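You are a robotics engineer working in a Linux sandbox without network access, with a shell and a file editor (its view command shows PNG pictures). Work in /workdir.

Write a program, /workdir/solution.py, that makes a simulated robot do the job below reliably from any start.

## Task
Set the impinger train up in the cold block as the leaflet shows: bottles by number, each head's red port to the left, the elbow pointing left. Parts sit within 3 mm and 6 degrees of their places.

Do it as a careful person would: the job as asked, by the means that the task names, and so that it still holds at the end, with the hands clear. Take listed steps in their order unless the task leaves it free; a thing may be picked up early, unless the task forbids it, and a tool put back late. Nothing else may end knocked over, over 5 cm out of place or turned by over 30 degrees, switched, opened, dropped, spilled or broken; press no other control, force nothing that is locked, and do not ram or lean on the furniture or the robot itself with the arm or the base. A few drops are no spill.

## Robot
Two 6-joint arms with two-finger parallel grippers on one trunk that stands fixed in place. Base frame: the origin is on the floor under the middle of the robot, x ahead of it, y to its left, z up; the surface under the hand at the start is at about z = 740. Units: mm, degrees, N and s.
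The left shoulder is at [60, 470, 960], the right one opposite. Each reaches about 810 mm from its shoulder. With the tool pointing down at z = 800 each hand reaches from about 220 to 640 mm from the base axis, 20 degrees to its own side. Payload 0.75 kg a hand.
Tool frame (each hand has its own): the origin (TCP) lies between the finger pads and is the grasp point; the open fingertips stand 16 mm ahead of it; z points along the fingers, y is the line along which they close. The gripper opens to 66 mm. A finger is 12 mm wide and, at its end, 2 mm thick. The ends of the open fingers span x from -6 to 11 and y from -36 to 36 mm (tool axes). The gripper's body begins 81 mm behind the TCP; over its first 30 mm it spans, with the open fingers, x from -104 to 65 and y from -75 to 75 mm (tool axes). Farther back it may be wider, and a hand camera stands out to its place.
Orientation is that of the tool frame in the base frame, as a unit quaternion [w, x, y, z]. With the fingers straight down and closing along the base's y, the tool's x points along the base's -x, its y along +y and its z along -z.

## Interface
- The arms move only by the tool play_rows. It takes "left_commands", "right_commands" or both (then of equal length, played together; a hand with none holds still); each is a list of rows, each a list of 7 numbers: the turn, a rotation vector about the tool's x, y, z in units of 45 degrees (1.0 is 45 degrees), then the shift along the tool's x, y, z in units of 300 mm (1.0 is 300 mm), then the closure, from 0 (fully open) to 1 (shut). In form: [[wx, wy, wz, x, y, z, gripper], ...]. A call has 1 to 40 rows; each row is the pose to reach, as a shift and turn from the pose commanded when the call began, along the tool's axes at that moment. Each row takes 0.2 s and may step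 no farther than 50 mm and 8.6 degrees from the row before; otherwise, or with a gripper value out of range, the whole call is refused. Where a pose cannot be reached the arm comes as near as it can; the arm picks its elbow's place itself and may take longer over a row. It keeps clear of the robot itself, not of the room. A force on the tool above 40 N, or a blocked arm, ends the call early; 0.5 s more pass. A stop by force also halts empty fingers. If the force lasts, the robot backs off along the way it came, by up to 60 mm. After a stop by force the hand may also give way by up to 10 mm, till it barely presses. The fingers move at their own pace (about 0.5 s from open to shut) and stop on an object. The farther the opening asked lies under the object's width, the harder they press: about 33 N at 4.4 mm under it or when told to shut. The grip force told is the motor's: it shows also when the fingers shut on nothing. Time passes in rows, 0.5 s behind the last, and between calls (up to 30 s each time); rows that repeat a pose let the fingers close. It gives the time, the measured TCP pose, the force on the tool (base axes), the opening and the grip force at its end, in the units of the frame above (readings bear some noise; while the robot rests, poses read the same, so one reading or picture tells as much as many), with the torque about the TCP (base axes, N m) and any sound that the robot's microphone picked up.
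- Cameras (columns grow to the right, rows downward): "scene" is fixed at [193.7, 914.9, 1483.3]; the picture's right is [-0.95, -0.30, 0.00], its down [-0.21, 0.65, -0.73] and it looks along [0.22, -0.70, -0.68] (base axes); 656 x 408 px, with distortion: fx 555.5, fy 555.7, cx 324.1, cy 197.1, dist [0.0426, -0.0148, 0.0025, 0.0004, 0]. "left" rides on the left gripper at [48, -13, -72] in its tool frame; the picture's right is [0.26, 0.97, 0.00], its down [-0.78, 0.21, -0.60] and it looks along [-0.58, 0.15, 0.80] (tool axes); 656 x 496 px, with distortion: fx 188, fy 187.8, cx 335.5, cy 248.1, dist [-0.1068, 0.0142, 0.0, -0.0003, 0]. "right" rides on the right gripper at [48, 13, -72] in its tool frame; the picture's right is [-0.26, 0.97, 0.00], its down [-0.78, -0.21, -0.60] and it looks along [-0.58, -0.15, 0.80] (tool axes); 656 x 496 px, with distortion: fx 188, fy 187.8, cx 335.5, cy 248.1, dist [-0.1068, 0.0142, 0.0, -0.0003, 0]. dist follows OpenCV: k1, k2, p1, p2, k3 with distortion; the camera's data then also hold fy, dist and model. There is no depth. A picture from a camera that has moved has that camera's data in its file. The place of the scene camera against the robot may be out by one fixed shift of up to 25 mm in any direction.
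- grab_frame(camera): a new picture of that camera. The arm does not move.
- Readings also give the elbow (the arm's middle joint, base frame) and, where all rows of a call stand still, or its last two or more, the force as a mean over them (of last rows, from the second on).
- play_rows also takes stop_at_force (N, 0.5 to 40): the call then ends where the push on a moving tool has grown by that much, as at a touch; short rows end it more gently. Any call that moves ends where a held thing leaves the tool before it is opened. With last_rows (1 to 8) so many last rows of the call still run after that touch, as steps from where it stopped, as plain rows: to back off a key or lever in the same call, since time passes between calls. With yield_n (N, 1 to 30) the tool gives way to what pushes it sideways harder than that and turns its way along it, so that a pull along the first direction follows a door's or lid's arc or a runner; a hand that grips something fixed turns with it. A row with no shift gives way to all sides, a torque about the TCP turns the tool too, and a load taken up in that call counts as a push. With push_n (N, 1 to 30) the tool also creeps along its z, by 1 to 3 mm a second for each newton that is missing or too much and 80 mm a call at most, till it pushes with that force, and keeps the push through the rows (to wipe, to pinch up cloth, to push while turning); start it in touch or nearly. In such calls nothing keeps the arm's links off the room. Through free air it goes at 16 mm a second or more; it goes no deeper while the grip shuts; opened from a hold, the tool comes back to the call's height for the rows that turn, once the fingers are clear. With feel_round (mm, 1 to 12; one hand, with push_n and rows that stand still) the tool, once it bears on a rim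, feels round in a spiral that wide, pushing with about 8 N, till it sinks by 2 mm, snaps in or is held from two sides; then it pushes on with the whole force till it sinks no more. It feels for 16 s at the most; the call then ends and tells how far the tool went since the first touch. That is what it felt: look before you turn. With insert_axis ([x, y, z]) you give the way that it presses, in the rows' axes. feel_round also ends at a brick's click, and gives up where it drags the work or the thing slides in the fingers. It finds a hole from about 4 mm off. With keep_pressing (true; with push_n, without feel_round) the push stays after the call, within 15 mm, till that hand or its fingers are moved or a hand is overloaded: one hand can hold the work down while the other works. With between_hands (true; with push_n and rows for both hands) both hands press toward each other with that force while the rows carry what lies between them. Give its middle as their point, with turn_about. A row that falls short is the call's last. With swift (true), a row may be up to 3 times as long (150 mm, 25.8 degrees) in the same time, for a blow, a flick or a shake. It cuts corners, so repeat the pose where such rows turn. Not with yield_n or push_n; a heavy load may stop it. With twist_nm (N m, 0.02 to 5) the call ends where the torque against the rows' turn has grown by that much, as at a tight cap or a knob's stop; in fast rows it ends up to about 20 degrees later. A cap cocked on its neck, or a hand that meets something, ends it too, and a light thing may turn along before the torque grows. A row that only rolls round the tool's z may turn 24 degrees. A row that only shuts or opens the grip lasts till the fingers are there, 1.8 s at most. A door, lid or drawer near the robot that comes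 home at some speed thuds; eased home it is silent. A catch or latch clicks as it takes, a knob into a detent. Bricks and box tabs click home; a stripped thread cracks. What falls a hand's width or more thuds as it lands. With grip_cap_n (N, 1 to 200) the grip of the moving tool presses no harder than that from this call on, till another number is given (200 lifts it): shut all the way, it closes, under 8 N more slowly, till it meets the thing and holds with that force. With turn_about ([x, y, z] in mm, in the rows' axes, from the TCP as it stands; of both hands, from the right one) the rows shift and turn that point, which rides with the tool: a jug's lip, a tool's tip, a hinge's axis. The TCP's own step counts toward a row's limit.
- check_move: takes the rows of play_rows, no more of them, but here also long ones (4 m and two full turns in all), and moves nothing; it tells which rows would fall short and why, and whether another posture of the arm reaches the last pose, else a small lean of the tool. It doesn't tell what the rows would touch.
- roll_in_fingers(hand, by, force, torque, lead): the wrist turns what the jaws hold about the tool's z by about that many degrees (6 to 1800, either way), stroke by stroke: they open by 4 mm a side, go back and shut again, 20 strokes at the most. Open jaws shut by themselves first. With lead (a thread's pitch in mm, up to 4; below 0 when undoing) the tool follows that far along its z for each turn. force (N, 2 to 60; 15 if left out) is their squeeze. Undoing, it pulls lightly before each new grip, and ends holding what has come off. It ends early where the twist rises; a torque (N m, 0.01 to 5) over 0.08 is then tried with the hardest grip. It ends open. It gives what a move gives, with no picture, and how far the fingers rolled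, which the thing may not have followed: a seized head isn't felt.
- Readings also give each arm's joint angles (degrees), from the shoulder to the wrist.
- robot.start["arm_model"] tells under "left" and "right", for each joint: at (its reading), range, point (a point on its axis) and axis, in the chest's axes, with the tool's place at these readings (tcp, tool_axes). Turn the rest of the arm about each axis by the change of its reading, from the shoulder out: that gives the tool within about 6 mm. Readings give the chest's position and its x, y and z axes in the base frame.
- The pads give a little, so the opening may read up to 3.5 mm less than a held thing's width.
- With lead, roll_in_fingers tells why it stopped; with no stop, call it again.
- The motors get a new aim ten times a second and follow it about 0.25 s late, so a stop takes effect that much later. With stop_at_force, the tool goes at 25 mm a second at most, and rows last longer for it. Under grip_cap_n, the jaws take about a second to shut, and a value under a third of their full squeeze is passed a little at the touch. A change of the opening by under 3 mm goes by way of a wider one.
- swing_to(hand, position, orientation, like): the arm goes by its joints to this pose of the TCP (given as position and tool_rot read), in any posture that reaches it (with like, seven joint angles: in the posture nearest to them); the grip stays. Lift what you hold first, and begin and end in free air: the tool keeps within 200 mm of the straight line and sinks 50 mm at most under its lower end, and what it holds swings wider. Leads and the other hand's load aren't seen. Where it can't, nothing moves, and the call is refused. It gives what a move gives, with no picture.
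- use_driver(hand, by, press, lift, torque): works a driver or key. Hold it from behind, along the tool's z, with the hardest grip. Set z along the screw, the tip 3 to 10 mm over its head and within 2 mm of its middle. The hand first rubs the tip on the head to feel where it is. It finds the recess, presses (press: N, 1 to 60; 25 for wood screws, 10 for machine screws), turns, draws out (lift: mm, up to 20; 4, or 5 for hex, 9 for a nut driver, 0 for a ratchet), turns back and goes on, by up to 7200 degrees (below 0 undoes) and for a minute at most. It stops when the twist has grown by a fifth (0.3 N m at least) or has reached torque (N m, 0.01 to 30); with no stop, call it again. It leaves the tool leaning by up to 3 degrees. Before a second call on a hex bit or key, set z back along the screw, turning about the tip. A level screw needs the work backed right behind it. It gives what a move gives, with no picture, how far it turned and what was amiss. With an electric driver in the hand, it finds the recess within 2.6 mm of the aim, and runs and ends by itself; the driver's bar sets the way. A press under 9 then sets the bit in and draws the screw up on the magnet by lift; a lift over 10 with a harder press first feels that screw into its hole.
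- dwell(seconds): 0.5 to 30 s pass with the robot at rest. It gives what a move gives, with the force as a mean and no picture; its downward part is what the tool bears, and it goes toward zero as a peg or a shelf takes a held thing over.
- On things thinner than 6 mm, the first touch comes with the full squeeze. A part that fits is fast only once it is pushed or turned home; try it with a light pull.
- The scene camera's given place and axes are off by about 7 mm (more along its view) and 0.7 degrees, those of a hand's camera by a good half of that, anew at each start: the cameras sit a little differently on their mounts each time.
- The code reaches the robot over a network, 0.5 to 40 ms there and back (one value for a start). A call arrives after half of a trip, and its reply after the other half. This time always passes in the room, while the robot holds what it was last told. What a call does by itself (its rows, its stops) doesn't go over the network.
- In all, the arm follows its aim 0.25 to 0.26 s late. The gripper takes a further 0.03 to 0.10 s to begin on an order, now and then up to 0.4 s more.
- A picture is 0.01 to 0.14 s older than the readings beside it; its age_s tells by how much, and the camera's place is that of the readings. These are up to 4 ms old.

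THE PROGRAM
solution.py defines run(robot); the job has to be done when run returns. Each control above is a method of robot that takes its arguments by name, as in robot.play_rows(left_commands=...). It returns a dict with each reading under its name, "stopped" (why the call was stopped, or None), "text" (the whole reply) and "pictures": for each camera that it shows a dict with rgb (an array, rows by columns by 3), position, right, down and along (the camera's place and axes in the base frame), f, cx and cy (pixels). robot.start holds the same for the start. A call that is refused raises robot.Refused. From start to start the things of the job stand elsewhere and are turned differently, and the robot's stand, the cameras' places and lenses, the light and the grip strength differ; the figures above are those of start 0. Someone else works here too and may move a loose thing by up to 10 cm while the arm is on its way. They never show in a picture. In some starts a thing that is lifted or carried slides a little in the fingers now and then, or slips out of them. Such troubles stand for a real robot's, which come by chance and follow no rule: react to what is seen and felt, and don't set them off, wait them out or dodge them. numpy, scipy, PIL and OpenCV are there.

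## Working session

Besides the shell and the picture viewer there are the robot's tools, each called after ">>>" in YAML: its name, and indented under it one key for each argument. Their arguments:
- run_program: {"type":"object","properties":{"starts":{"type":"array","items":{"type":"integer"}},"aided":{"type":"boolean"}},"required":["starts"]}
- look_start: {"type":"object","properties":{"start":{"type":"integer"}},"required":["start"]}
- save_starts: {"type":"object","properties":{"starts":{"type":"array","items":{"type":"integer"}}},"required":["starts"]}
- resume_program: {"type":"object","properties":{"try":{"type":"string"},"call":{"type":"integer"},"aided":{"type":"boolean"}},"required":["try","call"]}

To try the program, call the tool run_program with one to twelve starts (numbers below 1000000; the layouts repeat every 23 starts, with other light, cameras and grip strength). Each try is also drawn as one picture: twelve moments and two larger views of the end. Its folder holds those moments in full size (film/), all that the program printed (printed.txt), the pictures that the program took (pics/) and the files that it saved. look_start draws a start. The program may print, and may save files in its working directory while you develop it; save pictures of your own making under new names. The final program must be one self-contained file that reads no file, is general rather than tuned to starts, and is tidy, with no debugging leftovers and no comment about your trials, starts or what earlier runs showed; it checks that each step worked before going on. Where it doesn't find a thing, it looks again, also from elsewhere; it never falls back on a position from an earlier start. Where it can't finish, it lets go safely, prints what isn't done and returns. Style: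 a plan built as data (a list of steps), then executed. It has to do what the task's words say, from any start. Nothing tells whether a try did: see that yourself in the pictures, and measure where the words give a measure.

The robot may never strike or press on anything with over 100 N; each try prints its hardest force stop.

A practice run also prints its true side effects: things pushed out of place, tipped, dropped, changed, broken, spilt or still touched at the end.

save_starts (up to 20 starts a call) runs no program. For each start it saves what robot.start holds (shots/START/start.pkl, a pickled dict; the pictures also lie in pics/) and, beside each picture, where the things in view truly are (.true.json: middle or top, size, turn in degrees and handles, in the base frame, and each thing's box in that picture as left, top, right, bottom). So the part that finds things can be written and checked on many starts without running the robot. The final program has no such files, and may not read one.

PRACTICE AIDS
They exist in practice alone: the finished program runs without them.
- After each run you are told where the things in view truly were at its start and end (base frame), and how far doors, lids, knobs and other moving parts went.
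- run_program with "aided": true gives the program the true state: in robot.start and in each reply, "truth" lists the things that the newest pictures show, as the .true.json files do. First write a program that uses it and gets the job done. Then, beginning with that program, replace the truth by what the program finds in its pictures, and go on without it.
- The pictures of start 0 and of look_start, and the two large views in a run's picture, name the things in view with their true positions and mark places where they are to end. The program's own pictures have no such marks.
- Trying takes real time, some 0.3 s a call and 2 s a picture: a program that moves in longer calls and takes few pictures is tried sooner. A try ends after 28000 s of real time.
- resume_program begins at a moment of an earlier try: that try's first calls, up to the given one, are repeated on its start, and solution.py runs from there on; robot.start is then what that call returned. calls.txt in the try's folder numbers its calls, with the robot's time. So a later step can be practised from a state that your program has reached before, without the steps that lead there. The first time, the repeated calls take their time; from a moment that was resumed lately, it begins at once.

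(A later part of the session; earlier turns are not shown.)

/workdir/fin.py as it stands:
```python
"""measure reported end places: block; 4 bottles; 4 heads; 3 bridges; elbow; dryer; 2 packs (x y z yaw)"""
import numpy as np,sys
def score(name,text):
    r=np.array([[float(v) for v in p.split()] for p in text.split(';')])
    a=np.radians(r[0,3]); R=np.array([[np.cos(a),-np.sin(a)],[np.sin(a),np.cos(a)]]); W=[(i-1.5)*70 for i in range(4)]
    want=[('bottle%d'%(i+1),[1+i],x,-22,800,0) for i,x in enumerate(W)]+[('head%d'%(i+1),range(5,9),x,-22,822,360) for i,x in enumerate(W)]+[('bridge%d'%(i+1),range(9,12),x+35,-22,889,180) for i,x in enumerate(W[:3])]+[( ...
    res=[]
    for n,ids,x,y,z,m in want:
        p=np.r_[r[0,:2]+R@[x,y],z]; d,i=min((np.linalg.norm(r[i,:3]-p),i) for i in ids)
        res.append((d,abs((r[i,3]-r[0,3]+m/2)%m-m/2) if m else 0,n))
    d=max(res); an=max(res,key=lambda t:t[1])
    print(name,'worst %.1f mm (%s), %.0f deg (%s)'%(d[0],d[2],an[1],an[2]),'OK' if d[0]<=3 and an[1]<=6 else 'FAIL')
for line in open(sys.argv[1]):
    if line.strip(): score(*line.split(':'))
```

View /workdir/v/hidden035.png

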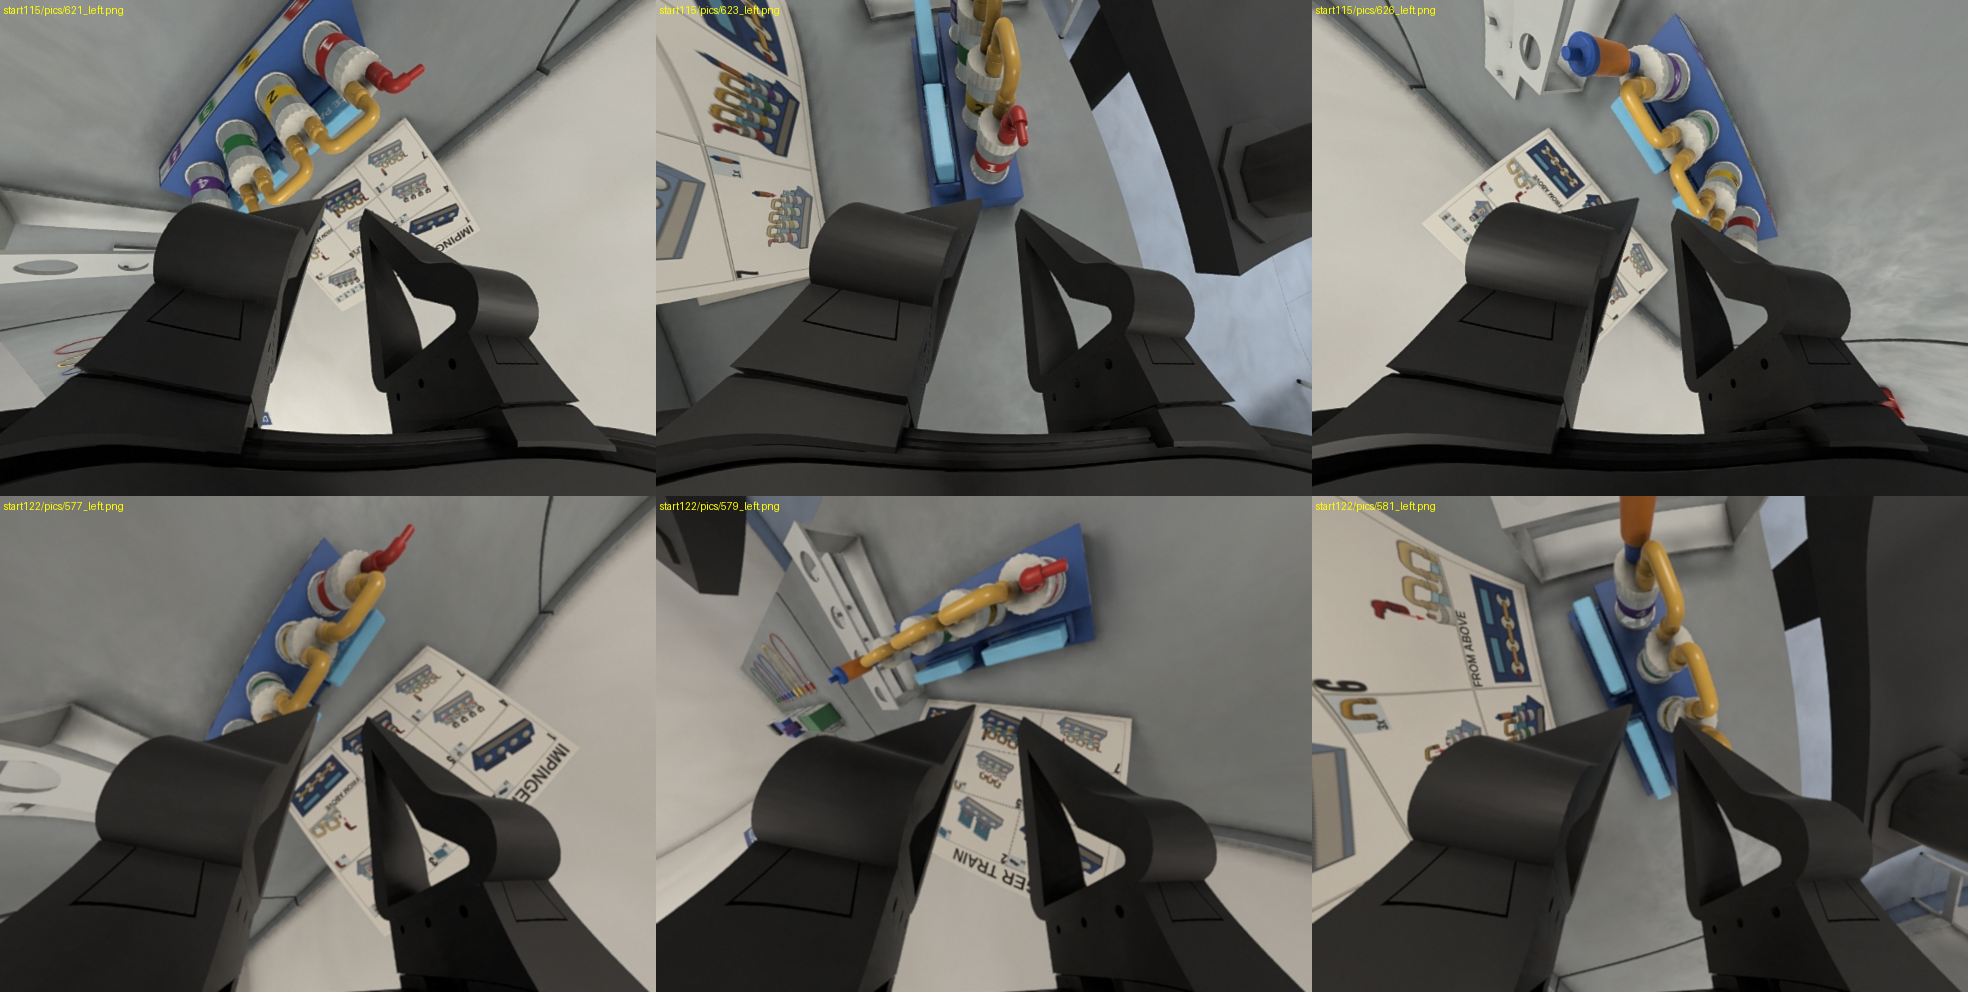

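```bash
cd /workdir; cp solution.py final_solution_backup.py; sha256sum solution.py; cat > solution.py <<'EOF'
import numpy as np
from scipy.spatial.transform import Rotation
def run(robot):
    r = robot.dwell(seconds=0.5)
    q = r["left_tool_rot"]; R = Rotation.from_quat([q[1], q[2], q[3], q[0]]).as_matrix()
    d = R.T @ np.array([-120.0, 260.0, 0.0]) / 300
    robot.play_rows(left_commands=[[0, 0, 0, *(d * k / 20).tolist(), 0] for k in range(1, 21)])
    for t in robot.grab_frame(camera="scene")["truth"]:
        print(t["name"], t.get("centre"), t.get("yaw"), t.get("tilt"))
EOF
```

```text
afa40650b1acaf7582950b65348bf443ac683c8616fbc403d2b50843b9cbf60d  solution.py
```

>>> resume_program:
  try: "035_start115"
  call: 578
  aided: true

```text
start 115: the program ran to its end; ended at 1086 s after 3 calls; force stops 0; side effects: none; picture: runs/036_start115/film.png
truly, at the start (base frame, mm): cold block middle [512.0, 228.0, 763.0], turned -99.0 degrees; red impinger bottle middle [336.0, 455.0, 790.0], turned -123.0 degrees; yellow impinger bottle middle [466.0, 435.0, 790.0], turned -124.0 degrees; green impinger bottle middle [338.0, 361.0, 790.0], turned -171.0 degrees; purple impinger bottle middle [505.0, 575.0, 790.0], turned -113.0 degrees; impinger head middle [357.0, 22.0, 756.0], turned -106.0 degrees; impinger head middle [420.0, -29.0, 804.0], turned -87.0 degrees; impinger head middle [494.0, -25.0, 804.0], turned -87.0 degrees; impinger head middle [609.0, 82.0, 756.0], turned -77.0 degrees; bridge tube middle [369.0, -253.0, 765.0], turned 153.0 degrees; bridge tube middle [531.0, -173.0, 773.0], turned -90.0 degrees; bridge tube middle [634.0, -307.0, 765.0], turned 158.0 degrees; inlet elbow middle [300.0, -191.0, 759.0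], turned 34.0 degrees; drying tube middle [528.0, -273.0, 780.0], turned 135.0 degrees; ice pack middle [354.0, 227.0, 777.0], turned 127.0 degrees; ice pack middle [556.0, 477.0, 777.0], turned -142.0 degrees
truly, at the end (base frame, mm): cold block middle [512.0, 228.0, 763.0], turned -99.0 degrees; red impinger bottle middle [507.0, 335.0, 800.0], turned -87.0 degrees; yellow impinger bottle middle [496.0, 266.0, 800.0], turned 27.0 degrees; green impinger bottle middle [485.0, 197.0, 800.0], turned 51.0 degrees; purple impinger bottle middle [475.0, 128.0, 800.0], turned -19.0 degrees; impinger head middle [486.0, 197.0, 822.0], turned -97.0 degrees; impinger head middle [507.0, 335.0, 822.0], turned -98.0 degrees; impinger head middle [496.0, 266.0, 822.0], turned -98.0 degrees; impinger head middle [475.0, 128.0, 822.0], turned -99.0 degrees; bridge tube middle [501.0, 301.0, 889.0], turned -100.0 degrees; bridge tube middle [491.0, 231.0, 889.0], turned 81.0 degrees; bridge tube middle [481.0, 162.0, 889.0], turned 80.0 degrees; inlet elbow middle [510.0, 356.0, 883.0], turned -100.0 degrees; drying tube middle [473.0, 116.0, 904.0], turned -135.0 degrees; ice pack middle [556.0, 292.0, 787.0], turned 82.0 degrees; ice pack middle [536.0, 153.0, 787.0], turned -99.0 degrees
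cold block [512.0, 228.0, 763.0] -99.0 0
red impinger bottle [507.0, 335.0, 800.0] -87.0 0
yellow impinger bottle [496.0, 266.0, 800.0] 27.0 0
green impinger bottle [485.0, 197.0, 800.0] 51.0 0
purple impinger bottle [475.0, 128.0, 800.0] -19.0 0
impinger head [486.0, 197.0, 822.0] -97.0 0
impinger head [507.0, 335.0, 822.0] -98.0 0
impinger head [496.0, 266.0, 822.0] -98.0 0
impinger head [475.0, 128.0, 822.0] -99.0 0
bridge tube [501.0, 301.0, 889.0] -100.0 0
bridge tube [491.0, 231.0, 889.0] 81.0 0
bridge tube [481.0, 162.0, 889.0] 80.0 0
inlet elbow [510.0, 356.0, 883.0] -100.0 0
drying tube [473.0, 116.0, 904.0] -135.0 0
ice pack [556.0, 292.0, 787.0] 82.0 0
ice pack [536.0, 153.0, 787.0] -99.0 0
```

>>> resume_program:
  try: "035_start122"
  call: 536
  aided: true

```text
start 122: the program ran to its end; ended at 969 s after 3 calls; force stops 0; side effects: none; picture: runs/037_start122/film.png
truly, at the start (base frame, mm): cold block middle [479.0, 155.0, 763.0], turned -85.0 degrees; red impinger bottle middle [285.0, 488.0, 790.0], turned 122.0 degrees; yellow impinger bottle middle [353.0, 366.0, 790.0], turned -159.0 degrees; green impinger bottle middle [280.0, 370.0, 790.0], turned -168.0 degrees; purple impinger bottle middle [510.0, 543.0, 790.0], turned 99.0 degrees; impinger head middle [364.0, -12.0, 758.0], turned 180.0 degrees; impinger head middle [389.0, -69.0, 804.0], turned -92.0 degrees; impinger head middle [463.0, -72.0, 804.0], turned -92.0 degrees; impinger head middle [537.0, -75.0, 804.0], turned -92.0 degrees; bridge tube middle [495.0, -304.0, 765.0], turned -163.0 degrees; bridge tube middle [482.0, -242.0, 765.0], turned 144.0 degrees; bridge tube middle [284.0, 49.0, 765.0], turned 51.0 degrees; inlet elbow middle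 [275.0, -277.0, 747.0], turned 87.0 degrees; drying tube middle [391.0, -181.0, 788.0], turned 3.0 degrees; ice pack middle [329.0, 227.0, 777.0], turned 100.0 degrees; ice pack middle [555.0, 430.0, 777.0], turned -95.0 degrees
truly, at the end (base frame, mm): cold block middle [479.0, 155.0, 763.0], turned -85.0 degrees; red impinger bottle middle [448.0, 257.0, 800.0], turned 55.0 degrees; yellow impinger bottle middle [454.0, 188.0, 800.0], turned 54.0 degrees; green impinger bottle middle [460.0, 119.0, 800.0], turned 169.0 degrees; purple impinger bottle middle [466.0, 49.0, 800.0], turned 56.0 degrees; impinger head middle [466.0, 49.0, 822.0], turned -84.0 degrees; impinger head middle [448.0, 257.0, 822.0], turned -85.0 degrees; impinger head middle [454.0, 188.0, 822.0], turned -85.0 degrees; impinger head middle [460.0, 119.0, 822.0], turned -85.0 degrees; bridge tube middle [457.0, 154.0, 889.0], turned -85.0 degrees; bridge tube middle [463.0, 84.0, 889.0], turned 95.0 degrees; bridge tube middle [451.0, 222.0, 889.0], turned -85.0 degrees; inlet elbow middle [446.0, 278.0, 883.0], turned -85.0 degrees; drying tube middle [467.0, 37.0, 904.0], turned -63.0 degrees; ice pack middle [519.0, 88.0, 787.0], turned 95.0 degrees; ice pack middle [506.0, 228.0, 787.0], turned -85.0 degrees
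cold block [479.0, 155.0, 763.0] -85.0 0
red impinger bottle [448.0, 257.0, 800.0] 55.0 0
yellow impinger bottle [454.0, 188.0, 800.0] 54.0 0
green impinger bottle [460.0, 119.0, 800.0] 169.0 0
purple impinger bottle [466.0, 49.0, 800.0] 56.0 0
impinger head [466.0, 49.0, 822.0] -84.0 0
impinger head [448.0, 257.0, 822.0] -85.0 0
impinger head [454.0, 188.0, 822.0] -85.0 0
impinger head [460.0, 119.0, 822.0] -85.0 0
bridge tube [457.0, 154.0, 889.0] -85.0 0
bridge tube [463.0, 84.0, 889.0] 95.0 0
bridge tube [451.0, 222.0, 889.0] -85.0 0
inlet elbow [446.0, 278.0, 883.0] -85.0 0
drying tube [467.0, 37.0, 904.0] -63.0 0
ice pack [519.0, 88.0, 787.0] 95.0 0
ice pack [506.0, 228.0, 787.0] -85.0 0
```

```bash
cd /workdir; cp final_solution_backup.py solution.py; sha256sum solution.py; cmp solution.py runs/035_start122/solution.py && echo "restored, same as the file that was tried"
```

```text
afa40650b1acaf7582950b65348bf443ac683c8616fbc403d2b50843b9cbf60d  solution.py
restored, same as the file that was tried
```

```bash
cd /workdir; cat >> end035.txt <<'EOF'
115:512 228 763 -99;507 335 800 -87;496 266 800 27;485 197 800 51;475 128 800 -19;486 197 822 -97;507 335 822 -98;496 266 822 -98;475 128 822 -99;501 301 889 -100;491 231 889 81;481 162 889 80;510 356 883 -100;473 116 904 -135;556 292 787 82;536 153 787 -99
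122:479 155 763 -85;448 257 800 55;454 188 800 54;460 119 800 169;466 49 800 56;466 49 822 -84;448 257 822 -85;454 188 822 -85;460 119 822 -85;457 154 889 -85;463 84 889 95;451 222 889 -85;446 278 883 -85;467 37 904 -63;519 88 787 95;506 228 787 -85
EOF
python fin.py end035.txt | tail -2
cmp solution.py runs/035_start122/solution.py && cmp solution.py runs/034_start100/solution.py && echo "solution.py is the tried file"
P="runs/034_*/printed.txt runs/035_*/printed.txt"
for k in "left the tool" "sit in the fingers|has slid|has slipped" "escaped the fingers" "didn't go in|lined up|sit right" "gone from|has moved|not to be seen" "not done"; do echo "$k: $(cat $P | grep -c -E "$k") times in $(grep -l -E "$k" $P | wc -l) tries"; done
echo "clean tries: $(for f in $P; do [ $(wc -l < $f) -le 1 ] && echo $f; done | wc -l)"
python - <<'EOF'
import tokenize
print([ (t.start[0],t.string) for t in tokenize.generate_tokens(open('solution.py').readline) if t.type==tokenize.COMMENT and any(w in t.string.lower() for w in ('start ','run ','trial','tried','debug','batch','layout'))])
EOF
```

```text
115 worst 1.7 mm (bridge3), 2 deg (head3) OK
122 worst 1.0 mm (pack), 1 deg (head4) OK
solution.py is the tried file
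left the tool: 10 times in 7 tries
sit in the fingers|has slid|has slipped: 10 times in 8 tries
escaped the fingers: 2 times in 2 tries
didn't go in|lined up|sit right: 15 times in 10 tries
gone from|has moved|not to be seen: 28 times in 12 tries
not done: 0 times in 0 tries
clean tries: 5
[]
```

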